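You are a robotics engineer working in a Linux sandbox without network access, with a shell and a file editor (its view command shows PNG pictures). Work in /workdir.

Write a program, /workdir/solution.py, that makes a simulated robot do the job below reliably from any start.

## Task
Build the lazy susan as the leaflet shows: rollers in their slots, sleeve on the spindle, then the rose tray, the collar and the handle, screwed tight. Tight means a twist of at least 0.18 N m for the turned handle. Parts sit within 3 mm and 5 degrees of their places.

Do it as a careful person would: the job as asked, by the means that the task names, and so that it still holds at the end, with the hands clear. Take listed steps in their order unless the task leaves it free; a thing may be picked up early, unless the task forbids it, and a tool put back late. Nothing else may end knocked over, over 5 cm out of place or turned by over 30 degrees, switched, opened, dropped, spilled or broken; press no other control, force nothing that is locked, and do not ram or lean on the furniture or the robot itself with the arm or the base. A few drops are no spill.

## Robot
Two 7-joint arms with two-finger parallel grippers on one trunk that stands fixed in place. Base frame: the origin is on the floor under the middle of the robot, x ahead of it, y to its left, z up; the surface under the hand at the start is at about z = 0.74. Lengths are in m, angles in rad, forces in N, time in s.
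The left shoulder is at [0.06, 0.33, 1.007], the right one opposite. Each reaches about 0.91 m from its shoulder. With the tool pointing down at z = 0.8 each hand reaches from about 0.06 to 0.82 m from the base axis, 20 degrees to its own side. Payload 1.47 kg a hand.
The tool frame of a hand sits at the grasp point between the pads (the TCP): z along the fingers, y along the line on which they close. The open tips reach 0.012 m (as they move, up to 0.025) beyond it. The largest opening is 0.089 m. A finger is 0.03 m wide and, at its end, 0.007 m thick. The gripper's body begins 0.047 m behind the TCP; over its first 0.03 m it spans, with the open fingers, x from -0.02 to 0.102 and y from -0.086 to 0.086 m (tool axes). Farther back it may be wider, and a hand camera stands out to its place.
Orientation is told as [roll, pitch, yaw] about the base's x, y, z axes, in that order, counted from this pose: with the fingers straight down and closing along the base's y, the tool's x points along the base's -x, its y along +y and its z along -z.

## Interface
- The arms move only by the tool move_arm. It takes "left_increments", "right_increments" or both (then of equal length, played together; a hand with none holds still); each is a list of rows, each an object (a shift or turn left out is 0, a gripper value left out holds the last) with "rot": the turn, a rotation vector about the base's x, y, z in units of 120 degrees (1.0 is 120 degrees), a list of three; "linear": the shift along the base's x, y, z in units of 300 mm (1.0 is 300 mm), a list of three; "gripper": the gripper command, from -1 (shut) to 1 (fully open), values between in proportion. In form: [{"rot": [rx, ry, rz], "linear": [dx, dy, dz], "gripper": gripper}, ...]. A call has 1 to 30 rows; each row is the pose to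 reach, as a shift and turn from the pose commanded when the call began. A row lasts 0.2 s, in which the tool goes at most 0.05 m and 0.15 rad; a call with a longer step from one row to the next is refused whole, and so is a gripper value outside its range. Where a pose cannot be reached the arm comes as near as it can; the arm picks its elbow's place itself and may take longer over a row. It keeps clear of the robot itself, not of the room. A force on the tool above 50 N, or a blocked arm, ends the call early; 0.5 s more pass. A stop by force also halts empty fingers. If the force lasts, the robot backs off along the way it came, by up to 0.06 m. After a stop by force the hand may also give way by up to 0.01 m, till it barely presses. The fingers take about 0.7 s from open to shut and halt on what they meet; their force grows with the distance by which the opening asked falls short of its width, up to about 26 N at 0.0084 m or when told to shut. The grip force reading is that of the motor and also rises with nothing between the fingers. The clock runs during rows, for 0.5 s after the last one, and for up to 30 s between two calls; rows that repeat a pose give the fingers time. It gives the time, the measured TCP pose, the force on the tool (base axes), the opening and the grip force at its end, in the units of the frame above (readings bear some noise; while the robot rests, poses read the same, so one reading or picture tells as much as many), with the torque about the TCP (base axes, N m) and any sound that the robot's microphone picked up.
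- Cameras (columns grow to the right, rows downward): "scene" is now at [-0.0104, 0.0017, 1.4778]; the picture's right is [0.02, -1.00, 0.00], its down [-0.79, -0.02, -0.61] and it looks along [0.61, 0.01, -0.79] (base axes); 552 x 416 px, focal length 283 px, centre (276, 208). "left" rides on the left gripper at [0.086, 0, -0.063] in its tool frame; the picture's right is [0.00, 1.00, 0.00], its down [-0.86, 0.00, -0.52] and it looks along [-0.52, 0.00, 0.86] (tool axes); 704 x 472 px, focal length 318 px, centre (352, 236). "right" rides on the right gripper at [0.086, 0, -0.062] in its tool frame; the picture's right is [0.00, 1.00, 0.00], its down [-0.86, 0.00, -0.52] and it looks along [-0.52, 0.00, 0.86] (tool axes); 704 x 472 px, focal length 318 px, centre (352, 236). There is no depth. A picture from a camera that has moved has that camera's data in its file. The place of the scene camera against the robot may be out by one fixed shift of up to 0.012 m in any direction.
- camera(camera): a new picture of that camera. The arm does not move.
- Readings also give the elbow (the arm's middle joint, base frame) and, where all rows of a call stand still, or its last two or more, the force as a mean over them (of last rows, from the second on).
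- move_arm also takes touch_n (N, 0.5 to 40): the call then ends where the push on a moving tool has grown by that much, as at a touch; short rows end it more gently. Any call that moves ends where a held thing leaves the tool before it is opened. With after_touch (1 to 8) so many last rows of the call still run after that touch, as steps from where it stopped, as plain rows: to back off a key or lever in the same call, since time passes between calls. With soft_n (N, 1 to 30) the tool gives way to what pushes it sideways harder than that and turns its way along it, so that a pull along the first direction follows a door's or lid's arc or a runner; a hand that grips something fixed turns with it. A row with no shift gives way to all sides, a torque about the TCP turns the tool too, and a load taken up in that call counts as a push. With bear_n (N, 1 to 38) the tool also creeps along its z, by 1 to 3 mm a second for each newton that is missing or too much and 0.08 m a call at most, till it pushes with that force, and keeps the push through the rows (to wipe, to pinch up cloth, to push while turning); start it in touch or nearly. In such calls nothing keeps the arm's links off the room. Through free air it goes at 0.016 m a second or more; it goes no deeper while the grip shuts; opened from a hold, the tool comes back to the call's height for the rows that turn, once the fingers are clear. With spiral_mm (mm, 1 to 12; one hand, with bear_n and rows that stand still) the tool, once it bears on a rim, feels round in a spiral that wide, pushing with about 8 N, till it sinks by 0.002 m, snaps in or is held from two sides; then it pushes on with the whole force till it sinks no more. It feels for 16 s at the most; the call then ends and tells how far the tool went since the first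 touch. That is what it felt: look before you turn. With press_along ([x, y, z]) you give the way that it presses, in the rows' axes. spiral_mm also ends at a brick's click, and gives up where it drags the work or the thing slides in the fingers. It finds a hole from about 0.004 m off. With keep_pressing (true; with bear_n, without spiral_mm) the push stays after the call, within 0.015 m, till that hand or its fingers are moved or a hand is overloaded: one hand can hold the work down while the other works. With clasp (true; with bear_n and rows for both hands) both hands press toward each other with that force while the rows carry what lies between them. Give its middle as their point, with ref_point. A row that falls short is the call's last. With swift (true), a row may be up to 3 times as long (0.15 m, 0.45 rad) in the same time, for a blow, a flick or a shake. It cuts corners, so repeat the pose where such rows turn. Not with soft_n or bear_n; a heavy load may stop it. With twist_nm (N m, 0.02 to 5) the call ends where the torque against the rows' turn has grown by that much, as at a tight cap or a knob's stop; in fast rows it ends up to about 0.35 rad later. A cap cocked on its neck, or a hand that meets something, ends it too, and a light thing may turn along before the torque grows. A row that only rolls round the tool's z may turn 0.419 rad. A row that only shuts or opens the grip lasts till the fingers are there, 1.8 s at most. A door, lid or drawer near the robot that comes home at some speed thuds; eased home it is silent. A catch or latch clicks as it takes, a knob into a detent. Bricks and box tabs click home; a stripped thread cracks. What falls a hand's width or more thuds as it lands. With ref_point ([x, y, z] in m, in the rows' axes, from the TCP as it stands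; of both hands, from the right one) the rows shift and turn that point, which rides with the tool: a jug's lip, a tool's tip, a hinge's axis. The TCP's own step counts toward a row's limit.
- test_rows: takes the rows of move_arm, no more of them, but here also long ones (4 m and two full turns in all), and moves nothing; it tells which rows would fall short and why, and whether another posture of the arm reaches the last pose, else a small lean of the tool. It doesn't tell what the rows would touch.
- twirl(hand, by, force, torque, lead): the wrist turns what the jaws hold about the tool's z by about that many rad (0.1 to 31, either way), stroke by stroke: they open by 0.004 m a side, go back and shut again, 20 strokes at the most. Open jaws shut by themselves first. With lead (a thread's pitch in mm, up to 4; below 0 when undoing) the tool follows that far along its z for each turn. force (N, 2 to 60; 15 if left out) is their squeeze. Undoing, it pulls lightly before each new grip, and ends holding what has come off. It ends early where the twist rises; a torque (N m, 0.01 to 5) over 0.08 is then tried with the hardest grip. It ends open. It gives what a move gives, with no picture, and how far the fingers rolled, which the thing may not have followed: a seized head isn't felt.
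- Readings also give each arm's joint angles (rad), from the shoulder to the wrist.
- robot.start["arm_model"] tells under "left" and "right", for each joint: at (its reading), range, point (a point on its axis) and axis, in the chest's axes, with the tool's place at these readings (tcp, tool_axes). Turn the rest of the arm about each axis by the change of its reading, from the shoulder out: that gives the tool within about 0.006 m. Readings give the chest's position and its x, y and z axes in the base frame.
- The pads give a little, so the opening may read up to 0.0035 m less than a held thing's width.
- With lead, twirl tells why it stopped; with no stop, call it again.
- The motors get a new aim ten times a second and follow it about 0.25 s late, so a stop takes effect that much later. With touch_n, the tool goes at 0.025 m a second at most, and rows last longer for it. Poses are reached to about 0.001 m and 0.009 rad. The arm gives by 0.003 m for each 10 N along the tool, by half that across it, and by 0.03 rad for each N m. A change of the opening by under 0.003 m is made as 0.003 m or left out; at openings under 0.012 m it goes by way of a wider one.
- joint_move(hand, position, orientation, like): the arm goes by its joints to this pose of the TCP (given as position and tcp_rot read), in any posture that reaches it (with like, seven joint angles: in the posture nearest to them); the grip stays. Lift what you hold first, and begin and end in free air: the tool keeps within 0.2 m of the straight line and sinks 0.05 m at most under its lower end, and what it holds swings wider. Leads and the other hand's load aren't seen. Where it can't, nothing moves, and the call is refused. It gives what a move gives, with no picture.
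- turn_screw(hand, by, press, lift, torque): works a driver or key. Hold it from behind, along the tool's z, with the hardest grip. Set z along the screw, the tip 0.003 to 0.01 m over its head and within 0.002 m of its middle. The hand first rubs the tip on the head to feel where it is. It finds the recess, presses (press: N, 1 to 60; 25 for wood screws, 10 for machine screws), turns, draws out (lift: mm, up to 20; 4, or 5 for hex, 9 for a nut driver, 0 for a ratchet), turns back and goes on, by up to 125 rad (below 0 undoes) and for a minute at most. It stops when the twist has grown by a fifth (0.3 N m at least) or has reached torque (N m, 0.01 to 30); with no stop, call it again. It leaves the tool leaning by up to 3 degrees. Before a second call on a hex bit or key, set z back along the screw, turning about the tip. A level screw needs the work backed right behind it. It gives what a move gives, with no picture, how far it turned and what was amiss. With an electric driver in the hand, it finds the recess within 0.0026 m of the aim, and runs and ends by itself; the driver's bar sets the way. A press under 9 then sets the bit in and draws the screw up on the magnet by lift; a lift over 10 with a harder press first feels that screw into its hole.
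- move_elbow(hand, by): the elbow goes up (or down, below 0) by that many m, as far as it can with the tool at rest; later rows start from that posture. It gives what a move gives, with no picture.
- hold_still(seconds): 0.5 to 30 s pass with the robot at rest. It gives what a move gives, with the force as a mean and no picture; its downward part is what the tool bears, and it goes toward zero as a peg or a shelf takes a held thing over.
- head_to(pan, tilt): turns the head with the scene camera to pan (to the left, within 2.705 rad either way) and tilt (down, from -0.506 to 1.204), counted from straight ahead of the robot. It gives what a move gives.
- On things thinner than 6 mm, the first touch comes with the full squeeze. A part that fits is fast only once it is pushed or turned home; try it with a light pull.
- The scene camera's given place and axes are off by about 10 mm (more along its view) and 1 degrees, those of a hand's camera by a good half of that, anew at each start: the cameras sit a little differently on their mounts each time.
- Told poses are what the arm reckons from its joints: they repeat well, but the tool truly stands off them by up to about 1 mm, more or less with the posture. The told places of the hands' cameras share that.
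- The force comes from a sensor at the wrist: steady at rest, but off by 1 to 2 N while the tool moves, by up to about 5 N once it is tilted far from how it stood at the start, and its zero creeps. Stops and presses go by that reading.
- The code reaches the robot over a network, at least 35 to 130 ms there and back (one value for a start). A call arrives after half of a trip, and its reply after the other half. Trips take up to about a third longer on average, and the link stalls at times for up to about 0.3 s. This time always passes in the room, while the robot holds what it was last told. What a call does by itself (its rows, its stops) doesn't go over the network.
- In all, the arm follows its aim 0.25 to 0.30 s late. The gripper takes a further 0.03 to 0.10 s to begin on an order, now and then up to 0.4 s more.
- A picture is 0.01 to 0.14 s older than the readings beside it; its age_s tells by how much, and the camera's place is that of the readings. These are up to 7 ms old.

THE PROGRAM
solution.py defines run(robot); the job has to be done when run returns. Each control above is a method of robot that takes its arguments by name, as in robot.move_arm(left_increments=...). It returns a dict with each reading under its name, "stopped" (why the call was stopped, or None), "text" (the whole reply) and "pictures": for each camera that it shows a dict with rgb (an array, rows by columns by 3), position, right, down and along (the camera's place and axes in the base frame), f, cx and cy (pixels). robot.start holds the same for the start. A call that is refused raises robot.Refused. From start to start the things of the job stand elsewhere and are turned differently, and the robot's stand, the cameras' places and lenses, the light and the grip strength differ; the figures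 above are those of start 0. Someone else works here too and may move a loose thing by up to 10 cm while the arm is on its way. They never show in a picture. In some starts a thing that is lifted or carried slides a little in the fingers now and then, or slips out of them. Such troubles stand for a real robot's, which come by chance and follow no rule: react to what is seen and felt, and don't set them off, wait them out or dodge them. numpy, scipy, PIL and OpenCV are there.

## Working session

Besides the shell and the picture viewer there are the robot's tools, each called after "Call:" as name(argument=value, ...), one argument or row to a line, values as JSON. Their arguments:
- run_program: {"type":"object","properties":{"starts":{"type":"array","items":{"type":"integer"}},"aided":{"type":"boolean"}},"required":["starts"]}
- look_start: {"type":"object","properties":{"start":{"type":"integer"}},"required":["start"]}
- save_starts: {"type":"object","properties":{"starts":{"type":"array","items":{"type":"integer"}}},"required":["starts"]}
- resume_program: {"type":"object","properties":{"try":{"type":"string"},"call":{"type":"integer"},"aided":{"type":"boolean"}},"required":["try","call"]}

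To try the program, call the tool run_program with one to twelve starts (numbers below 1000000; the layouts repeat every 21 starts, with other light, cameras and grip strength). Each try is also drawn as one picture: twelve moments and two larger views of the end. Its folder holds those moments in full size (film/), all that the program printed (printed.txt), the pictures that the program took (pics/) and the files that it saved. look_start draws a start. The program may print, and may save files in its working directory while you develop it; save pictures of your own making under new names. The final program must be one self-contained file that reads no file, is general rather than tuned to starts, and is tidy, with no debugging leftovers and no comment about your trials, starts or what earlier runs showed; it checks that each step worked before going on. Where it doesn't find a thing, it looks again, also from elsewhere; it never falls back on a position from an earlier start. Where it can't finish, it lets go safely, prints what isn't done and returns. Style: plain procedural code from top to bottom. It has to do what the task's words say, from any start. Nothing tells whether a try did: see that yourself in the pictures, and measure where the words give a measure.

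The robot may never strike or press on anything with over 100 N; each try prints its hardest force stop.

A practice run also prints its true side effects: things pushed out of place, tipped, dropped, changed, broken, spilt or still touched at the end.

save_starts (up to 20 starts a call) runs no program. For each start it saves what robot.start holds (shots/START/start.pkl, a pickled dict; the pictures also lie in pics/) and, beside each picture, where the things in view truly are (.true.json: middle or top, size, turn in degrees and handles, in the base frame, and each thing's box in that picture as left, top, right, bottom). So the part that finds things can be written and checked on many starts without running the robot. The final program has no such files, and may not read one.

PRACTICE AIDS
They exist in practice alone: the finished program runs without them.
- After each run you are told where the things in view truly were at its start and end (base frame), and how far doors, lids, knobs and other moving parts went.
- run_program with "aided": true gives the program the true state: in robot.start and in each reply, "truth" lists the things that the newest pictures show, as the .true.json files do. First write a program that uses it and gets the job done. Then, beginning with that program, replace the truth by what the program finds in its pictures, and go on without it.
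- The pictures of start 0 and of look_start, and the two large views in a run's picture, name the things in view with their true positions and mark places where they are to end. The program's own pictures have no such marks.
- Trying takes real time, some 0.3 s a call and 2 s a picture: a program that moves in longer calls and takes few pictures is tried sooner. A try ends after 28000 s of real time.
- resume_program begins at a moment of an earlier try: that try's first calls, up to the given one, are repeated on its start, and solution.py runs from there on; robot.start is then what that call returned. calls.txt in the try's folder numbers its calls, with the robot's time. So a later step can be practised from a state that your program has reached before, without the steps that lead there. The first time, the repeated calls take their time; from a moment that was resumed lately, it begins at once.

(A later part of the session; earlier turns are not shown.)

View /workdir/v/roller.png

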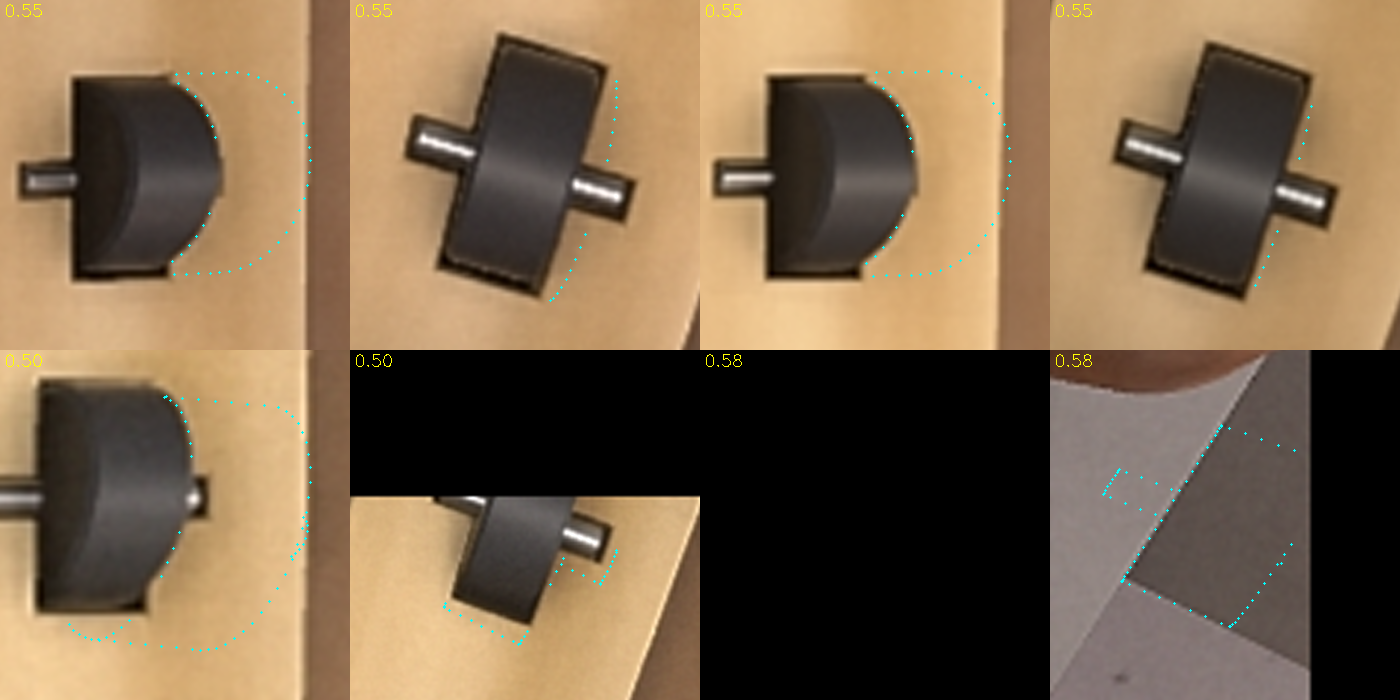

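```bash
cd /workdir && ls -R src dev | head -60 && cat src/p0_head.py
```

```text
dev:
ba.pkl
ba.py
col.py
e1.py
e2.py
e3.py
e4.py
e5.py
e6.py
fing.py
iktest.py
kin0.py
lib0.py
lib1.py
mont.py
mounts.pkl
off.py
prof.py
t1.py
t2.py
t3.py
t4.py
vis0.py

src:
p0_head.py
p1_arm.py
p2_vision.py
p3_find.py
"""Builds the lazy susan: three rollers, the sleeve, the tray, the collar and the handle.

A pose is a pair of a place and a matrix of axes. A part is a dict of its name, its middle and its axis.
A plate (the board, the rack, the base) is a dict of its name, the middle of its top and its angle.
A shot is a picture with its camera's data. Lengths are in m unless they are said to be in mm.
"""
import itertools
import math

import cv2
import numpy as np
from scipy.ndimage import gaussian_filter1d, map_coordinates
from scipy.spatial.transform import Rotation

HANDS = ('left', 'right')
UP = np.array([0.0, 0.0, 1.0])

# The joint angles that the arms keep to: clear of their stops, of full stretch and of a straight wrist.
JOINT_RANGE = np.array([[-2.0, -1.2, -1.0, 0.6, -2.2, 0.25, -2.85], [2.0, 1.9, 1.0, 2.75, 2.2, 2.7, 2.85]])

# The gripper and its camera, in the tool's axes.
FULL_OPENING = 0.089
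TIP_REACH = ([0.0, 0.014, 0.035, 0.06, 0.089], [0.024, 0.02414, 0.02341, 0.02003, 0.01104])
CAMERA_PLACE = np.array([0.0863, 0.0, -0.0629])
CAMERA_AXES = Rotation.from_matrix([[0, -0.8557, -0.5174], [1, 0, 0], [0, -0.5174, 0.8557]]).as_matrix()

# The workplace: the heights of its tops, their half sizes, and places counted from the middle of the board.
TOPS = {'table': 0.74, 'board': 0.746, 'rack': 0.768, 'base': 0.77}
HALF_SIZES = {'board': (0.145, 0.39), 'rack': (0.095, 0.03), 'base': (0.095,), 'tray': (0.125,)}
RACK_PLACE, PEG_PLACE = np.array([-0.02, -0.2, 0.022]), np.array([0.032, -0.3])
TABLE_FRONT, TABLE_SIDE, LEAFLET_FOOT = -0.42, 0.42, 0.165
MAP_ORIGIN, MAP_SHAPE, MAP_CELL = np.array([0.0, -0.7]), (650, 750), 0.002

# Every part is a turned shape, given by its section: (radius, height from its middle) in mm.
SECTIONS = {
    'spindle': [(0, -35.5), (4, -35.5), (4, 34.7), (3.2, 35.5), (0, 35.5)],
    'roller': [(0, -15), (2.5, -15), (2.5, -7), (15, -7), (15, 7), (2.5, 7), (2.5, 15), (0, 15)],
    'sleeve': [(4.2, -25.7), (8, -25.7), (8.7, -25), (8.7, 25), (8, 25.7), (4.2, 25.7)],
    'tray': [(9.4, -19), (122, -19), (125, -12), (125, 3), (116, 3), (114, -9), (20.4, -9), (20.4, 17), (18, 19),
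             (9.4, 19)],
    'collar': [(4.2, -4), (17, -4), (17, 4), (4.2, 4)],
    'handle': [(0, -31), (14.9, -31), (14.6, -28), (12, -24.5), (10.6, -21), (10, -17), (10.8, -12), (12.1, -7),
               (14.7, -2), (17.9, 3.5), (19.2, 8.5), (19.6, 13), (19.2, 17), (18.4, 21.3), (14.8, 25.7), (11.5, 28.6),
               (5.6, 30.3), (0, 30.6)],
}
SECTIONS = {name: np.array(points) / 1000 for name, points in SECTIONS.items()}
SLOT_RADIUS, RACK_PITCH, SLOT_DEPTH, SPINDLE_HEIGHT = 0.062, 0.065, 0.003, 0.071

# How a part can come to rest on a level top: the tilt of its axis in degrees and the height of its middle.
RESTS = {
    'roller': [(90, 0.015), (33, 0.014)],
    'sleeve': [(0, 0.0257), (90, 0.0087)],
    'tray': [(0, 0.019)],
    'collar': [(0, 0.004), (90, 0.017)],
    'handle': [(0, 0.031), (84, 0.018)],
}

# How far a part's middle and axis may be from a guess: when it lies anyhow, and when it rests level at a known height.
LOOSE = (0.02, 0.02, 0.005, 0.3, 0.3, 0.3)
LEVEL = (0.02, 0.02, 0.0001, 0.001, 0.001, 0.001)

state = {}


# ---------------------------------------------------------------- geometry

def unit(vector):
    return vector / np.linalg.norm(vector, axis=-1, keepdims=True)


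def heading(angle):
    return np.array([math.cos(angle), math.sin(angle), 0.0])


def angle_between(first, second):
    return math.acos(np.clip(first @ second, -1, 1))


def turn_by(rotation_vector):
    return cv2.Rodrigues(np.asarray(rotation_vector, float))[0]


def turn_between(start, end):
    return Rotation.from_matrix(end @ start.T).as_rotvec()


def axis_frame(axis):
    """Axes with z along the given one and y level."""
    side = np.cross(UP, axis)
    side = unit(side) if np.linalg.norm(side) > 1e-6 else np.array([0.0, 1.0, 0.0])
    return np.column_stack([np.cross(side, axis), side, axis])


def tool_axes(bearing, tilt=0.0):
    """The tool pointing down, its camera side toward the bearing and its fingers tilted that way."""
    return Rotation.from_euler('ZY', [bearing, -tilt]).as_matrix() @ np.diag([1.0, -1.0, -1.0])


def raised(pose, height):
    return pose[0] + height * UP, pose[1]


def tip_reach(opening):
    return float(np.interp(opening, *TIP_REACH))


def make_part(name, middle, axis=UP):
    return {'name': name, 'middle': np.array(middle, float), 'axis': unit(np.array(axis, float))}


def make_plate(name, place, angle=0.0):
    return {'name': name, 'middle': np.array([*place[:2], TOPS[name]]), 'angle': angle}


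def on_plate(plate, points):
    """The points' places in the plate's own level axes."""
    return (points[..., :2] - plate['middle'][:2]) @ turn_by(UP * plate['angle'])[:2, :2]


def beyond_edge(offsets, half_size):
    """How far places lie outside a disc (one half size) or a rectangle (two) round the origin."""
    if len(half_size) == 1:
        return np.linalg.norm(offsets, axis=-1) - half_size[0]
    return (abs(offsets) - half_size).max(-1)


def slots_of(plate):
    """The rollers as they would lie in the three slots of the base or the rack."""
    middle, angle = plate['middle'] - SLOT_DEPTH * UP, plate['angle']
    if plate['name'] == 'rack':
        return [make_part('roller', middle + k * RACK_PITCH * heading(angle), heading(angle + math.pi / 2)) for k in (-1, 0, 1)]
    ways = [heading(angle + k * 2 * math.pi / 3) for k in range(3)]
    return [make_part('roller', middle + SLOT_RADIUS * way, way) for way in ways]


def ground(points):
    """The height of the table, the board, the rack or the base under each point."""
    heights = np.full(points.shape[:-1], TOPS['table'])
    for name, plate in state['plates'].items():
        heights[(beyond_edge(on_plate(plate, points), HALF_SIZES[name]) < 0) & (heights < TOPS[name])] = TOPS[name]
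    return heights


def radius_of(name):
    return SECTIONS[name][:, 0].max()


def half_length(name):
    return -SECTIONS[name][0, 1]


def into_tool(part, pose):
    return make_part(part['name'], (part['middle'] - pose[0]) @ pose[1], part['axis'] @ pose[1])


def out_of_tool(part, pose):
    return make_part(part['name'], pose[0] + pose[1] @ part['middle'], pose[1] @ part['axis'])


def carry_over(pose, part, goal):
    """The pose that stands to the goal as this one stands to the part, turned as little as can be."""
    both_ways = part['name'] in ('roller', 'sleeve', 'collar')
    axis = -goal['axis'] if both_ways and part['axis'] @ goal['axis'] < 0 else goal['axis']
    turn = Rotation.align_vectors([axis], [part['axis']])[0].as_matrix()
    return goal['middle'] + turn @ (pose[0] - part['middle']), turn @ pose[1]


def misfit(part, other):
    """How far two poses of a part lie apart: the distance and the angle."""
    angle = angle_between(part['axis'], other['axis'])
    both_ways = part['name'] in ('roller', 'sleeve', 'collar')
    return np.linalg.norm(part['middle'] - other['middle']), min(angle, math.pi - angle) if both_ways else angle


def section_rings(part, count=24):
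    """The circles through the corners of a part's section, as (corner, point, xyz)."""
    angles = np.linspace(0, 2 * math.pi, count, endpoint=False)
    radius, height = SECTIONS[part['name']].T[:, :, None]
    local = np.stack([radius * np.cos(angles), radius * np.sin(angles), height + 0 * angles], -1)
    return local @ axis_frame(part['axis']).T + part['middle']


def surface_points(part, spacing):
    """Points all over a part's surface, about that far apart."""
    section, rings = SECTIONS[part['name']], []
    for start, end in zip(section, section[1:]):
        for radius, height in np.linspace(start, end, 1 + math.ceil(np.linalg.norm(end - start) / spacing)):
            angles = np.linspace(0, 2 * math.pi, 4 + int(2 * math.pi * radius / spacing), endpoint=False)
            rings.append(np.column_stack([radius * np.cos(angles), radius * np.sin(angles), height + 0 * angles]))
    return np.vstack(rings) @ axis_frame(part['axis']).T + part['middle']


def inside_part(part, points):
    """Which of the points lie in the part's material."""
    name = part['name']
    cell, half = 0.0002, half_length(name)
    if name not in state['solids']:
        corners = np.round((SECTIONS[name] + [0, half]) / cell).astype(np.int32)
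        solid = np.zeros(corners.max(0)[::-1] + 2, np.uint8)
        state['solids'][name] = cv2.erode(cv2.fillPoly(solid, [corners], 1), np.ones((3, 3)), borderValue=1) > 0
        state['solids'][name][0] = False
    solid = state['solids'][name]
    offset = points - part['middle']
    height = offset @ part['axis']
    radius = np.sqrt(np.maximum((offset ** 2).sum(-1) - height ** 2, 0))
    rows = np.clip(np.round((height + half) / cell), 0, solid.shape[0] - 1).astype(int)
    return solid[rows, np.minimum(np.round(radius / cell), solid.shape[1] - 1).astype(int)]


def inside_fingers(points, opening):
    """Which of the points, in the tool's axes, lie in a finger."""
    across, out, back = abs(points[..., 0]), abs(points[..., 1]) - opening / 2, tip_reach(opening) - points[..., 2]
    pad = (across < 0.0167) & (out < 0.0075) & (back > -0.0005)
    rib = (across < 0.0095) & (out < 0.0145) & (back > 0.011)
    links = (across < 0.02) & (back > 0.04) & (out < 0.055)
    return (out > 0.0002) & (pad | rib | links)


def gripper_points(opening):
    """Points all over the side of the gripper that can meet something, in the tool's axes."""
    finger = [(x, out, 0) for x in (-16, -8, 0, 8, 16) for out in (0.5, 7)]
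    finger += [(x, 7, back) for x in (-16, 16) for back in (10, 20, 32, 45)]
    finger += [(0, 14, 11), (-9, 14, 19), (9, 14, 19), (-9, 14, 35), (9, 14, 35)]
    corner = 53 - 0.12 * opening * 1000, 61 + 0.2 * opening * 1000
    finger += [(x, out, back) for x in (-6, 6) for out, back in np.linspace((19, 45), corner, 5)]
    finger = np.array(finger) / 1000 * [1, 1, -1] + [0, opening / 2, tip_reach(opening)]
    body = list(itertools.product((-20, -7, 6, 19, 32), np.linspace(-50, 50, 9), [-47]))
    body += list(itertools.product((-34, 38), (-48, -24, 0, 24, 48), (-100, -150)))
    body += list(itertools.product([-56], (-17, 0, 17), (-80, -120)))
    camera = list(itertools.product((55, 70, 86, 102), (-20, -7, 7, 20), [-47]))
    camera += list(itertools.product([113], (-20, 0, 20), (-65, -90)))
    return np.vstack([finger, finger * [1, -1, 1], np.array(body + camera) / 1000])
```

```bash
cd /workdir && cat src/p1_arm.py src/p2_vision.py
```

```text
# ---------------------------------------------------------------- the arms

def command(control, **arguments):
    """Calls one of the robot's controls, keeps its readings and tells why it stopped, if it did."""
    state['reply'] = getattr(state['robot'], control)(**arguments)
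    return state['reply']['stopped']


def reading(hand, name):
    return np.array(state['reply'][f'{hand}_{name}'])


def tool_pose(hand):
    turn = Rotation.from_euler('xyz', reading(hand, 'tcp_rot')).as_matrix()
    return reading(hand, 'position'), turn @ np.diag([-1.0, 1.0, -1.0])


def arm_chain(hand, joints):
    """For rows of joint angles: the tool's place and axes, and a point and the axis of every joint."""
    start = state['robot'].start
    model = start['arm_model'][hand]
    turn = np.tile(np.array(start['chest axes']).T, (len(joints), 1, 1))
    shift = np.array(start['chest position'])
    points, axes = [], []
    for point, axis, angles in zip(np.array(model['point']), unit(np.array(model['axis'])), (joints - model['at']).T):
        points.append(turn @ point + shift)
        axes.append(turn @ axis)
        turn = turn @ Rotation.from_rotvec(angles[:, None] * axis).as_matrix()
        shift = points[-1] - turn @ point
    return turn @ model['tcp'] + shift, turn @ np.array(model['tool_axes']).T, np.stack(points, 1), np.stack(axes, 1)


def postures(hand, places, tools):
    """Joint angles for the tool's poses, elbow up, and how awkward each posture is (infinite where out of reach)."""
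    side = 1 if hand == 'left' else -1
    wrists = places - 0.247 * tools[:, :, 2] - arm_chain(hand, np.zeros((1, 7)))[2][0, 0]
    bearings = np.arctan2(wrists[:, 1], wrists[:, 0])
    joints = np.tile([0.0, 0.4, 0.0, 1.5, 0.0, 1.2, 0.0], (len(places), 1))
    joints[:, 0] = -side * bearings
    joints[:, 6] = side * (np.arctan2(tools[:, 0, 1], -tools[:, 1, 1]) - bearings)
    for _ in range(16):
        place, tool, points, axes = arm_chain(hand, joints)
        turn = Rotation.from_matrix(tools @ tool.transpose(0, 2, 1)).as_rotvec()
        miss = np.concatenate([places - place, 0.3 * turn], 1)
        rates = np.concatenate([np.cross(axes, place[:, None] - points), 0.3 * axes], 2)
        rates[:, 2] = 0
        step = np.linalg.solve(rates @ rates.transpose(0, 2, 1) + 1e-4 * np.eye(7), rates @ miss[..., None])[..., 0]
        joints = joints + step / np.maximum(1, abs(step).max(1, keepdims=True) / 0.4)
    joints = (joints + math.pi) % (2 * math.pi) - math.pi
    room = np.minimum(joints - JOINT_RANGE[0], JOINT_RANGE[1] - joints)
    reached = (np.linalg.norm(miss, axis=1) < 0.001) & (room > 0).all(1)
    if 'board' in state['plates']:
        reached &= points[:, 3:, 1].max(1) < state['plates']['board']['middle'][1] + TABLE_SIDE - 0.11
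    return joints, np.where(reached, (np.maximum(0, 1 - room / 0.4) ** 2).sum(1), np.inf)


def follow(hand, poses, stride=0.04, **options):
    """Leads the tool through the poses on straight lines. Tells why it stopped, if it did."""
    steps = [tool_pose(hand)]
    for place, tool in poses:
        last_place, last_tool = steps[-1]
        shift, turn = place - last_place, turn_between(last_tool, tool)
        count = math.ceil(max(np.linalg.norm(shift) / stride, np.linalg.norm(turn) / 0.13, 0.1))
        steps += [(last_place + shift * k / count, turn_by(turn * k / count) @ last_tool) for k in range(1, count + 1)]
    for first in range(0, len(steps) - 1, 22):
        rows = [{'linear': ((place - steps[first][0]) / 0.3).tolist(),
                 'rot': (turn_between(steps[first][1], tool) / math.radians(120)).tolist()}
                for place, tool in steps[first + 1:first + 23]]
        stopped = command('move_arm', **{f'{hand}_increments': rows}, **options)
        if stopped:
            return stopped
    return None


def set_opening(hand, opening):
    command('move_arm', **{f'{hand}_increments': [{'gripper': min(1.0, 2 * opening / FULL_OPENING - 1)}]})


# ---------------------------------------------------------------- pictures

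def take_picture(camera):
    command('hold_still', seconds=0.5)
    picture = state['robot'].camera(camera=camera)['pictures'][camera]
    axes = Rotation.from_matrix(np.column_stack([picture[way] for way in ('right', 'down', 'along')])).as_matrix()
    shot = {'camera': camera, 'rgb': picture['rgb'].astype(np.float32), 'eye': np.array(picture['position']),
            'axes': axes, 'f': picture['f'], 'centre': np.array([picture['cx'], picture['cy']]) - 0.5}
    if camera in HANDS:
        shot.update(pose=(reading(camera, 'position'), axes @ CAMERA_AXES.T), opening=float(reading(camera, 'opening')))
        shot = mounted(shot, state['mounts'].get(camera, np.zeros(6)))
    return shot


def mounted(shot, mount):
    """A hand camera's shot with the camera placed by the tool's pose and its error on the mount."""
    place, tool = shot['pose']
    return dict(shot, eye=place + tool @ (CAMERA_PLACE + mount[:3]), axes=tool @ CAMERA_AXES @ turn_by(mount[3:6]))


def project(shot, points):
    seen = (points - shot['eye']) @ shot['axes']
    return seen[..., :2] / np.maximum(seen[..., 2:], 1e-3) * shot['f'] + shot['centre']


def back_project(shot, pixels, height):
    flat = (np.asarray(pixels, float) - shot['centre']) / shot['f']
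    rays = np.concatenate([flat, np.ones_like(flat[..., :1])], -1) @ shot['axes'].T
    return shot['eye'] + rays * ((height - shot['eye'][2]) / np.minimum(rays[..., 2], -1e-3))[..., None]


def in_picture(shot, pixels):
    return ((pixels > 3) & (pixels < np.array(shot['rgb'].shape[1::-1]) - 4)).all(-1)


def sample(image, pixels):
    if image.ndim == 3:
        return np.stack([sample(image[..., k], pixels) for k in range(image.shape[2])], -1)
    return map_coordinates(image, [pixels[..., 1], pixels[..., 0]], order=1, mode='nearest', output=np.float32)


def hidden(shot, points, parts=()):
    """Which of the points the fingers or the given parts hide from the camera."""
    steps = np.concatenate([np.arange(0.0008, 0.01, 0.0008), np.arange(0.01, 0.06, 0.002), np.arange(0.06, 0.2, 0.005)])
    rays = points[:, None] + unit(shot['eye'] - points)[:, None] * steps[:, None]
    blocked = np.zeros(rays.shape[:2], bool)
    for part in parts:
        blocked |= inside_part(part, rays)
    blocked &= steps < np.linalg.norm(shot['eye'] - points, axis=1)[:, None]
    place, tool = shot['pose']
    eye = (shot['eye'] - place) @ tool
    offsets = (points - place) @ tool - eye
    shares = np.minimum((np.linspace(0.017, -0.017, 13) - eye[0]) / np.minimum(offsets[:, :1], -1e-6), 1)
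    return blocked.any(1) | inside_fingers(eye + offsets[:, None] * shares[..., None], shot['opening']).any(1)


# ---------------------------------------------------------------- fitting outlines to edges

def picture_normals(shot, points, tangents, outward):
    pixels = project(shot, points)
    normals = unit(project(shot, points + 1e-4 * tangents) - pixels + 1e-12)[:, ::-1] * [1, -1]
    return pixels, normals * np.copysign(1, (normals * (project(shot, points + 1e-4 * outward) - pixels)).sum(1))[:, None]


def match_edges(shot, image, outline, reach):
    """Pairs an outline's points with the strongest edges within reach pixels: their pixels, normals and weights.

    In an image of one channel only steps up from the inside count, in a colour image any change does.
    """
    pixels, normals = picture_normals(shot, *outline)
    steps = np.arange(-reach - 2, reach + 2.01, 0.25)
    lines = pixels[:, None] + normals[:, None] * steps[:, None]
    sideways = (normals[:, ::-1] * [-1, 1])[:, None]
    slope = 4 * gaussian_filter1d(sum(sample(image, lines + k * sideways) for k in (-1, 0, 1)) / 3, 3, axis=1, order=1)
    strength = np.linalg.norm(slope, axis=2) if image.ndim == 3 else slope
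    peaks = (strength[:, 8:-8] >= strength[:, 7:-9]) & (strength[:, 8:-8] > strength[:, 9:-7])
    best = 8 + np.argmax(strength[:, 8:-8] * peaks / (1 + (steps[8:-8] / reach) ** 2), axis=1)
    before, top, after = (strength[np.arange(len(pixels)), best + k] for k in (-1, 0, 1))
    distance = steps[best] + 0.25 * np.clip(0.5 * (before - after) / np.minimum(before - 2 * top + after, -1e-9), -1, 1)
    weights = np.clip(top / 4 - 0.5, 0, 1) * peaks[np.arange(len(pixels)), best - 8] * in_picture(shot, pixels)
    return pixels + normals * distance[:, None], normals, weights


def edge_errors(shot, points, match):
    return ((project(shot, points) - match[0]) * match[1]).sum(1)


def fit_step(errors, pull, matches, size, reach):
    """The change of size numbers that best clears the edge errors, mismatches aside, and the pull to earlier belief.

    Also gives the share of the outline that then lies on edges.
    """
    weights = np.concatenate([match[2] for match in matches])
    trials = np.vstack([np.zeros(size), 1e-5 * np.eye(size)])
    misses, pulls = np.array([errors(trial) for trial in trials]), np.array([pull(trial) for trial in trials])
    rates, pull_rates = (misses[1:] - misses[0]) / 1e-5, (pulls[1:] - pulls[0]) / 1e-5
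    change = np.zeros(size)
    for scale in max(0.4, reach / 5) * np.array([3, 2, 1.5, 1, 1, 1]):
        trusted = rates * weights / (1 + ((misses[0] + change @ rates) / scale) ** 2)
        change = -np.linalg.solve(trusted @ rates.T + pull_rates @ pull_rates.T + 1e-3 * np.eye(size),
                                  trusted @ misses[0] + pull_rates @ pulls[0])
    return change, weights @ (abs(misses[0] + change @ rates) < 0.9) / max(len(weights), 40)


def part_outline(part, eye):
    """The edges of a part that face the eye: their points, their tangents and the directions out of the part."""
    section, frame = SECTIONS[part['name']], axis_frame(part['axis'])
    eye = (eye - part['middle']) @ frame
    eye_radius, eye_angle = max(math.hypot(*eye[:2]), 1e-6), math.atan2(eye[1], eye[0])
    runs = np.roll(section, -1, 0) - section
    faces = unit(runs)[:, ::-1] * [1, -1]
    rows = []
    for k, (radius, height) in enumerate(section):
        angles = np.linspace(0, 2 * math.pi, int(np.clip(radius * 3500, 20, 100)), endpoint=False)
        sight = np.column_stack([eye_radius * np.cos(angles - eye_angle) - radius, 0 * angles + eye[2] - height])
        front, back = sight @ faces[k] > 0, sight @ faces[k - 1] > 0
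        convex = runs[k - 1, 0] * runs[k, 1] > runs[k - 1, 1] * runs[k, 0]
        down_the_bore = faces[k - 1, 0] < -0.99 and front.all() != back.all() and not front.any()
        if radius > 0 and convex and not down_the_bore:
            edge = (front != back) | (front & (faces[k] @ faces[k - 1] < 0.5))
            rows += [[radius, height, angle, 0, 1, 0, *(faces[k] + faces[k - 1])] for angle in angles[edge]]
        if faces[k, 0] > 0.05:
            count = max(1, round(np.linalg.norm(runs[k]) / 0.002))
            for r, h in section[k] + runs[k] * ((np.arange(count) + 0.5) / count)[:, None]:
                cosine = (r + faces[k, 1] / faces[k, 0] * (h - eye[2])) / eye_radius
                rows += [[r, h, eye_angle + side * math.acos(cosine), runs[k, 0], 0, runs[k, 1], *faces[k]]
                         for side in (1, -1) if abs(cosine) < 1]
    rows = np.array(rows, float).T[..., None]
    radial = np.hstack([np.cos(rows[2]), np.sin(rows[2]), 0 * rows[2]])
    points = radial * rows[0] + UP * rows[1]
    tangents = unit(radial * rows[3] + np.cross(UP, radial) * rows[4] + UP * rows[5])
    return np.array([points @ frame.T + part['middle'], tangents @ frame.T, (radial * rows[6] + UP * rows[7]) @ frame.T])


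def visible(shot, outline, parts):
    return outline[:, in_picture(shot, project(shot, outline[0])) & ~hidden(shot, outline[0], parts)]


def clear_outline(shot, part, cover):
    """The stretches of a part's outline that should stand out in a shot: not hidden, off the ground, before no slot."""
    outline = visible(shot, part_outline(part, shot['eye']), [part, *cover])
    clear = outline[0, :, 2] > ground(outline[0]) + 0.001
    for plate in state['plates'].values():
        for slot in slots_of(plate) if plate['name'] != 'board' and part['name'] == 'roller' else []:
            behind = back_project(shot, project(shot, outline[0]), plate['middle'][2]) - slot['middle']
            behind = behind @ axis_frame(slot['axis'])[:, [2, 1]]
            clear &= np.minimum(beyond_edge(behind, (0.0077, 0.016)), beyond_edge(behind, (0.016, 0.003))) > 0.0012
    return outline[:, clear]


def fit_part(guess, shots, cover=(), doubt=LOOSE, doubt_axes=np.eye(3), reaches=(6, 4, 3, 2)):
    """Moves a part until its outline lies on the edges of the shots, and rates the fit.

    Cover lists what may hide it. Doubt tells how far its middle and its axis may be off along the given axes.
    """
    part = guess
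    for reach in reaches:
        outlines = [clear_outline(shot, part, cover) for shot in shots]
        matches = [match_edges(shot, shot['rgb'], outline, reach) for shot, outline in zip(shots, outlines)]
        across = axis_frame(part['axis'])[:, :2]

        def errors(change):
            turn, middle = turn_by(across @ change[3:]), part['middle']
            return np.concatenate([edge_errors(shot, (outline[0] - middle) @ turn.T + middle + change[:3], match)
                                   for shot, outline, match in zip(shots, outlines, matches)])

        def pull(change):
            middle, axis = part['middle'] + change[:3], turn_by(across @ change[3:]) @ part['axis']
            return 2 * (np.array([middle - guess['middle'], axis - guess['axis']]) @ doubt_axes).ravel() / doubt

        step, quality = fit_step(errors, pull, matches, 5, reach)
        part = dict(part, middle=part['middle'] + step[:3], axis=turn_by(across @ step[3:]) @ part['axis'], quality=quality)
    return part


def plate_outline(plate):
    """The rim of the base or the rack and the edges of its slots, in the form of part_outline."""
    if plate['name'] == 'base':
        rim = [(95 * way[0], 95 * way[1], *way[:2]) for way in map(heading, np.arange(120) * math.pi / 60)]
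    else:
        rim = [(along, 30 * side, 0, side) for side in (1, -1) for along in range(-90, 91, 10)]
        rim += [(95 * side, along, side, 0) for side in (1, -1) for along in range(-25, 26, 5)]
    slot = [(7.7 * side, along, -side, 0) for side in (1, -1) for along in (-13.5, -10.5, -7, 7, 10.5, 13.5)]
    slot += [(along, 16 * side, 0, -side) for side in (1, -1) for along in (-4.5, -1.5, 1.5, 4.5)]
    slot += [(along, 3 * side, 0, -side) for side in (1, -1) for along in (-13.5, -10.5, 10.5, 13.5)]
    pieces = [(np.array(rim), plate['middle'], heading(plate['angle']))]
    pieces += [(np.array(slot), roller['middle'] + SLOT_DEPTH * UP, roller['axis']) for roller in slots_of(plate)]
    points = np.vstack([middle + edge[:, :2] / 1000 @ [way, np.cross(UP, way)] for edge, middle, way in pieces])
    outward = np.vstack([edge[:, 2:] @ [way, np.cross(UP, way)] for edge, _, way in pieces])
    return np.array([points, np.cross(UP, outward), outward])


def fit_plate(plate, shots, cover, reaches):
    """Shifts and turns the base or the rack until its outline lies on the edges of the shots, and rates the fit."""
    for reach in reaches:
        outlines = [visible(shot, plate_outline(plate), cover) for shot in shots]
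        matches = [match_edges(shot, shot['rgb'], outline, reach) for shot, outline in zip(shots, outlines)]

        def errors(change):
            turn, middle = turn_by(UP * change[3]), plate['middle']
            return np.concatenate([edge_errors(shot, (outline[0] - middle) @ turn.T + middle + change[:3], match)
                                   for shot, outline, match in zip(shots, outlines, matches)])

        def pull(change):
            return np.array([(plate['middle'][2] + change[2] - TOPS[plate['name']]) / 0.0004, change[3] / 0.2])

        step, quality = fit_step(errors, pull, matches, 4, reach)
        plate = dict(plate, middle=plate['middle'] + step[:3], angle=plate['angle'] + step[3], quality=quality)
    return plate


def finger_outline(opening):
    """The edges of the two fingers as their own camera sees them, in the tool's axes."""
    edges = [((16.18, 6.79, -4), (16.18, 6.79, -16), (0, 1, 0), 8), ((14.78, 3.5, 0), (14.78, 5.5, 0), (0, 0, 1), 3),
             ((10, 0, -0.23), (-10, 0, -0.23), (0, -1, 0), 8), ((-14.53, 0, -6), (-14.53, 0, -30), (0, -1, 0), 10)]
    if opening < 0.04:
        edges.append(((8.78, 13.6, -25), (8.78, 13.6, -37), (0, 1, 0), 8))
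    finger = np.array([[point / 1000, unit(np.subtract(end, start)), outward] for start, end, outward, count in edges
                       for point in np.linspace(start, end, count)]).transpose(1, 0, 2)
    finger[0] += [0, opening / 2 + 0.00011, tip_reach(opening)]
    return np.concatenate([finger, finger * [1, -1, 1]], 1)


def fit_mount(shots):
    """How a hand camera sits on its mount, from shots of the dark fingers at several openings; and the fit's rating."""
    shots = [dict(shot, pose=(np.zeros(3), np.eye(3)), grey=shot['rgb'].mean(2)) for shot in shots]
    outlines = [finger_outline(shot['opening']) for shot in shots]
    shifts = np.array(list(itertools.product(np.arange(-0.018, 0.0181, 0.0015), repeat=3)))
    contrast = 0
    for shot, outline in zip(shots, outlines):
        nominal, darkness = mounted(shot, np.zeros(6)), cv2.GaussianBlur(np.clip(shot['grey'], 45, 85), (0, 0), 2)
        normals = picture_normals(nominal, *outline)[1]
        pixels = project(nominal, outline[0] - shifts[:, None])
        contrast += (sample(darkness, pixels + 4 * normals) - sample(darkness, pixels - 4 * normals)).sum(1)
    mount = np.concatenate([shifts[np.argmax(contrast)], np.zeros(3 + len(shots))])
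    doubt = np.array([0.02] * 3 + [0.03] * 3 + [0.0001] * len(shots))
    for reach in (7, 5, 3, 2, 2):
        matches = [match_edges(mounted(shot, mount), shot['grey'], outline, reach) for shot, outline in zip(shots, outlines)]

        def errors(change):
            trial = mount + change
            return np.concatenate([edge_errors(mounted(shot, trial), outline[0] + np.sign(outline[0]) * [0, wider, 0], match)
                                   for shot, outline, match, wider in zip(shots, outlines, matches, trial[6:])])

        step, quality = fit_step(errors, lambda change: (mount + change) / doubt, matches, len(mount), reach)
        mount = mount + step
    return mount[:6], quality
```

```bash
cd /workdir && cat src/p3_find.py dev/off.py dev/t3.py
```

```text
# ---------------------------------------------------------------- the map of heights

def map_cells(points):
    return np.clip(np.round((points[..., :2] - MAP_ORIGIN) / MAP_CELL).astype(int), 0, np.array(MAP_SHAPE) - 1)


def map_places():
    return MAP_ORIGIN + MAP_CELL * np.indices(MAP_SHAPE).transpose(1, 2, 0)


def height_at(heights, points):
    cells = map_cells(points)
    return heights[cells[..., 0], cells[..., 1]]


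def over_table(points):
    ahead, aside = np.moveaxis(on_plate(state['plates']['board'], points), -1, 0)
    return (ahead > TABLE_FRONT - 0.03) & (ahead < LEAFLET_FOOT + 0.02) & (abs(aside) < TABLE_SIDE + 0.03)


def spindle():
    return make_part('spindle', state['plates']['base']['middle'] + UP * SPINDLE_HEIGHT / 2)


def parts_besides(labels):
    return [part for label, part in state['parts'].items() if label not in labels]


def height_map(without=()):
    """The top of everything on the table, leaving out the parts of the given labels."""
    places = map_places()
    heights, on_board = ground(places), on_plate(state['plates']['board'], places)
    heights[np.linalg.norm(on_board - PEG_PLACE, axis=2) < 0.007] = TOPS['board'] + 0.016
    heights = np.maximum(heights, TOPS['table'] + np.minimum(3 * (on_board[..., 0] - LEAFLET_FOOT), 0.28))
    for part in [spindle(), *parts_besides(without)]:
        points = surface_points(part, 0.0014)
        np.maximum.at(heights, tuple(map_cells(points).T), points[:, 2])
    return heights.astype(np.float32)


def widened(heights, margin):
    size = 2 * round(margin / MAP_CELL) + 1
    return cv2.dilate(heights, np.ones((size, size)))


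# ---------------------------------------------------------------- finding things in pictures

def tints(shot):
    """Lightness, redness and yellowness of every pixel, as logarithms."""
    red, green, blue = cv2.split(np.log(cv2.GaussianBlur(shot['rgb'], (0, 0), 0.8) + 2))
    return np.dstack([green, red - green, green - blue])


def colour_mask(shot, name):
    """The pixels that have the named thing's colour, judged against the grey of the table."""
    light, red, yellow = cv2.split(tints(shot) - state['grey'][shot['camera']])
    brass = (yellow - red > 0.3) & (red > -0.06) | (shot['rgb'][..., :2].min(2) > 235) & (yellow > 0.2)
    return {
        'board': (red > 0.13) & (yellow > 0.12) & (yellow - red < 0.2),
        'base': (red < 0.02) & (yellow - red > 0.18) & (yellow < 0.6),
        'rack': (light > 0.08) & (red > 0.06) & (yellow > 0.17) & ~brass,
        'tray': (light > 0.15) & (abs(red) < 0.13) & (yellow < 0.17) & (yellow - red < 0.15),
        'roller': (light < -0.35) & (abs(red) < 0.13) & (yellow < 0.2) & (yellow - red < 0.17),
        'handle': (red - 0.25 * light > 0.43) & (light < -0.3) & (yellow > 0.1) & (yellow - red < 0.15),
        'sleeve': brass,
        'collar': brass,
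    }[name].astype(np.float32)


def find_patch(shot, name, height):
    """Where the named flat thing best covers its colour at that height, and the share of it that is seen there."""
    places = map_places()
    pixels = project(shot, np.dstack([places, np.full(MAP_SHAPE, height)]))
    seen = sample(colour_mask(shot, name), pixels) * in_picture(shot, pixels)
    reach = int((max(HALF_SIZES[name]) + 0.02) / MAP_CELL)
    outside = beyond_edge((np.indices((2 * reach + 1,) * 2).transpose(1, 2, 0) - reach) * MAP_CELL, HALF_SIZES[name])
    kernel = (outside < 0) - 2.0 * ((outside > 0) & (outside < 0.02))
    scores = cv2.filter2D(seen, -1, kernel / (outside < 0).sum(), borderType=cv2.BORDER_CONSTANT)
    if name != 'board':
        scores *= over_table(places)
    return places[np.unravel_index(np.argmax(scores), MAP_SHAPE)], scores.max()


def slot_angle(base, shots, cover):
    """The direction of one of the base's three slots, by their darkness."""
    angles = np.arange(180) * math.pi / 90
    ring = base['middle'] + SLOT_RADIUS * np.array([heading(angle) for angle in angles])
    shade = np.zeros(len(angles))
    for shot in shots:
        pixels = project(shot, ring)
        seen = in_picture(shot, pixels) & ~hidden(shot, ring, cover)
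        if seen.any():
            light = sample(shot['rgb'][..., 1], pixels[seen])
            shade[seen] += np.median(light) - light
    return angles[np.argmax(gaussian_filter1d(shade.reshape(3, -1).sum(0), 4, mode='wrap'))]


def find_plate(name, shots, cover=()):
    """The base or the rack as hand camera shots show it, or None."""
    place, share = max((find_patch(shot, name, TOPS[name] - 0.005) for shot in shots), key=lambda patch: patch[1])
    plate = make_plate(name, place)
    if name == 'base':
        plate['angle'] = slot_angle(plate, shots, cover)
    plate = fit_plate(plate, shots, cover, (16, 10, 6, 4, 2, 2))
    return plate if share > 0.2 and plate['quality'] > 0.6 else None


def overlap(shot, mask, part):
    """How well the part's silhouette covers a patch of the mask, from 0 to 1."""
    rings = section_rings(part, 16)
    rings[..., 2] = np.maximum(rings[..., 2], ground(part['middle'][None]))
    rings = np.round(project(shot, rings)).astype(np.int32)
    low, high = np.maximum(rings.min((0, 1)) - 12, 0), np.maximum(rings.max((0, 1)) + 12, 0)
    window = mask[low[1]:high[1], low[0]:high[0]]
    if not window.size:
        return 0.0
    drawn = np.zeros(window.shape, np.float32)
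    for pair in zip(rings, rings[1:]):
        cv2.fillConvexPoly(drawn, cv2.convexHull(np.vstack(pair) - low), 1)
    return (drawn * window).sum() / max(np.maximum(drawn, window * cv2.dilate(drawn, np.ones((13, 13)))).sum(), 1)


def resting_poses(name, shot, pixel, heights):
    """The poses at rest in which a part would be seen at that pixel."""
    poses = []
    for (tilt, height), level in itertools.product(RESTS[name], np.arange(TOPS['table'], 0.825, 0.01)):
        top = float(height_at(heights, back_project(shot, pixel, level + height)))
        if abs(top - level) <= 0.005:
            lean, turns = math.radians(tilt), np.arange(0, (1 if tilt == 90 else 2) * math.pi, 0.26) if tilt else [0]
            poses += [make_part(name, back_project(shot, pixel, top + height), heading(turn) * math.sin(lean) + UP * math.cos(lean))
                      for turn in turns]
    return poses


def small_part_guesses(name, shots, heights):
    """Poses that would explain the patches of the part's colour, the likeliest first."""
    masks = [cv2.morphologyEx(colour_mask(shot, name), cv2.MORPH_OPEN, np.ones((3, 3))) for shot in shots]

    def rated(poses):
        poses = [dict(pose, overlap=np.mean([overlap(*pair, pose) for pair in zip(shots, masks)])) for pose in poses]
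        return sorted((pose for pose in poses if pose['overlap'] > 0.25), key=lambda pose: -pose['overlap'])

    guesses = slots_of(state['plates']['base']) + slots_of(state['plates']['rack']) if name == 'roller' else []
    for shot, mask in zip(shots, masks):
        _, _, sizes, centres = cv2.connectedComponentsWithStats(mask.astype(np.uint8))
        for size, centre in zip(sizes[1:, cv2.CC_STAT_AREA], centres[1:]):
            place = back_project(shot, centre, TOPS['board'] + 0.01)
            if over_table(place) and 0.0001 < size * ((place - shot['eye']) @ shot['axes'][:, 2] / shot['f']) ** 2 < 0.004:
                guesses += rated(resting_poses(name, shot, centre, heights))[:2]
    return rated(guesses)


def settled(part, shots, heights):
    """The part put exactly in a slot of the rack or upright on its ground, if it was measured nearly so."""
    if part['name'] == 'roller':
        slots = [slot for slot in slots_of(state['plates']['rack']) if (np.array(misfit(part, slot)) < (0.003, 0.15)).all()]
        return dict(part, **slots[0]) if slots else part
    middle = np.append(part['middle'][:2], height_at(heights, section_rings(part)).max() + half_length(part['name']))
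    upright = dict(part, middle=middle, axis=UP)
    if (np.array(misfit(part, upright)) < (0.0025, 0.0035 / radius_of(part['name']) if part['name'] == 'tray' else 0.12)).all():
        return fit_part(upright, shots, doubt=LEVEL, reaches=(3, 2))
    return part


def find_parts(name, shots, labels):
    """The parts of a name that hand camera shots show, best first, apart from those known under other labels."""
    heights, others = height_map(labels), parts_besides(labels)
    if name == 'tray':
        middles = [[*find_patch(shots[-1], name, height)[0], height] for height in (0.765, 0.8)]
        fits = [fit_part(make_part(name, middle), shots, doubt=(0.05, 0.05, 0.02, 0.3, 0.3, 0.3),
                         reaches=(24, 16, 10, 6, 4, 3, 2)) for middle in middles]
    else:
        guesses = [guess for guess in small_part_guesses(name, shots, heights)
                   if not any(other['name'] != 'tray' and misfit(guess, other)[0] < 0.015 for other in others)]
        fits = [fit_part(guess, shots, reaches=(8, 6, 4, 3, 2)) for guess in guesses[:6 * len(labels)]]
    found = []
    for fit in sorted(fits, key=lambda fit: -fit['quality'] - fit.get('overlap', 0)):
        if fit['quality'] > 0.5 and all(misfit(fit, other)[0] > 0.02 for other in found):
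            found.append(settled(fit, shots, heights))
    return found
import pickle, json, sys, time
from PIL import Image
for f in ['p0_head', 'p1_arm', 'p2_vision', 'p3_find']:
    try: exec(open(f'/workdir/src/{f}.py').read())
    except FileNotFoundError: pass
np.set_printoptions(precision=4, suppress=True, linewidth=200)
state.update(solids={}, mounts={}, grey={}, plates={}, parts={})
MOUNTS = pickle.load(open('/workdir/dev/mounts.pkl', 'rb'))
STARTS = [1, 4, 6, 8, 13, 14, 16, 19]
def shots_of(n):
    L = pickle.load(open(f'/workdir/runs/005_start{n}/log.pkl', 'rb')); out = []
    for p in L:
        axes = Rotation.from_matrix(np.c_[p['right'], p['down'], p['along']]).as_matrix()
        s = dict(camera=p['cam'], rgb=p['rgb'].astype(np.float32), f=p['f'], centre=np.array([351.5, 235.5]), pose=(p['pose'][0], axes @ CAMERA_AXES.T), opening=p['opening'], tag=p['tag'], truth=p['truth'])
        out.append(mounted(s, MOUNTS[n, p['cam']]))
    return out
def truth(L, name):
    return [t for p in L for t in p['truth'] or [] if name in t['name']][0]
def sheet(ims, cols, out):
    ims = list(ims) + [np.zeros_like(ims[0])] * (-len(ims) % cols)
    Image.fromarray(np.vstack([np.hstack(ims[i:i + cols]) for i in range(0, len(ims), cols)])).save(out)
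def overlay(part, s, px=350, cover=(), grow=1.3):
    plate = 'angle' in part
    O = plate_outline(part) if plate else part_outline(part, s['eye'])
    full = project(s, O[0]); O = visible(s, O, cover) if plate else clear_outline(s, part, cover)
    uv = project(s, O[0]); c = project(s, part['middle']); h = min(abs(full - c).max() * grow, 380); k = px / 2 / h
    im = cv2.warpAffine(s['rgb'].astype(np.uint8), np.array([[k, 0, px / 2 - k * c[0]], [0, k, px / 2 - k * c[1]]]), (px, px), flags=cv2.INTER_CUBIC)
    for u in (uv - c) * k + px / 2: cv2.circle(im, tuple(np.round(u).astype(int).tolist()), 1, (0, 255, 255), -1)
    cv2.putText(im, '%.2f' % part.get('quality', 0), (4, 16), 0, 0.55, (255, 255, 0), 1)
    return im
exec(open('/workdir/dev/off.py').read())
def setup(n):
    L = shots_of(n); B = truth(L, 'board')
    state['plates'] = {'board': make_plate('board', B['centre'])}; state['parts'] = {}
    for h in HANDS:
        v = []
        for s in L:
            if s['camera'] == h and s['tag'] == 'base':
                X = np.array([[B['centre'][0] - x, B['centre'][1] + y, 0.74] for x in np.linspace(0.18, 0.3, 8) for y in np.linspace(-0.25, 0.25, 20)])
                uv = project(s, X); k = in_picture(s, uv) & ~hidden(s, X)
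                v.append(sample(tints(s), uv[k]))
        state['grey'][h] = np.median(np.vstack(v), 0)
    state['plates']['base'] = find_plate('base', [s for s in L if s['tag'] == 'base' and s['camera'] == 'left'][:1])
    state['plates']['rack'] = find_plate('rack', [s for s in L if s['tag'] == 'roller'][:1])
    return L
if __name__ == '__main__':
  ims = []
  for n in STARTS:
    L = setup(n)
    R = sorted({tuple(q['centre']) for s in L for q in s['truth'] if 'roller' in q['name']})
    for name in sys.argv[1:]:
        if name == 'rack':
            r = state['plates']['rack']; print(n, ((r['middle'] - np.mean(R, 0)) * 1000).round(1), r['angle'], r['quality'], truth(L, 'board')['yaw'], on_plate(r, np.array(truth(L, 'board')['centre'])))
            ims += [overlay(r, s, 450, grow=1.1) for s in L if s['tag'] == 'roller'][:1]; continue
        S = [s for s in L if s['tag'] == name]
        S = [S[0], S[-1]]
        if name == 'roller': S = [s for s in L if s['tag'] == 'base' and s['camera'] == 'right'][1:2] + S[-1:]
        t0 = time.time(); F = find_parts(name, S, [name] * (3 if name == 'roller' else 1)); t1 = time.time() - t0
        t = truth(L, name)
        print(n, name, round(t1, 1), 'true', t['yaw'], t['tilt'], [(((f['middle'] - (t['centre'] if name != 'roller' else min(R, key=lambda r: np.linalg.norm(r - f['middle'])))) * 1000).round(1), round(math.degrees(math.atan2(f['axis'][1], f['axis'][0]))), round(math.degrees(math.acos(f['axis'][2])), 1), round(float(f['quality']), 2), round(float(f.get('overlap', 0)), 2)) for f in F])
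        if F: ims += [overlay(F[0], s) for s in S]
  if ims: sheet(ims, 4, 'v/a.png')
```

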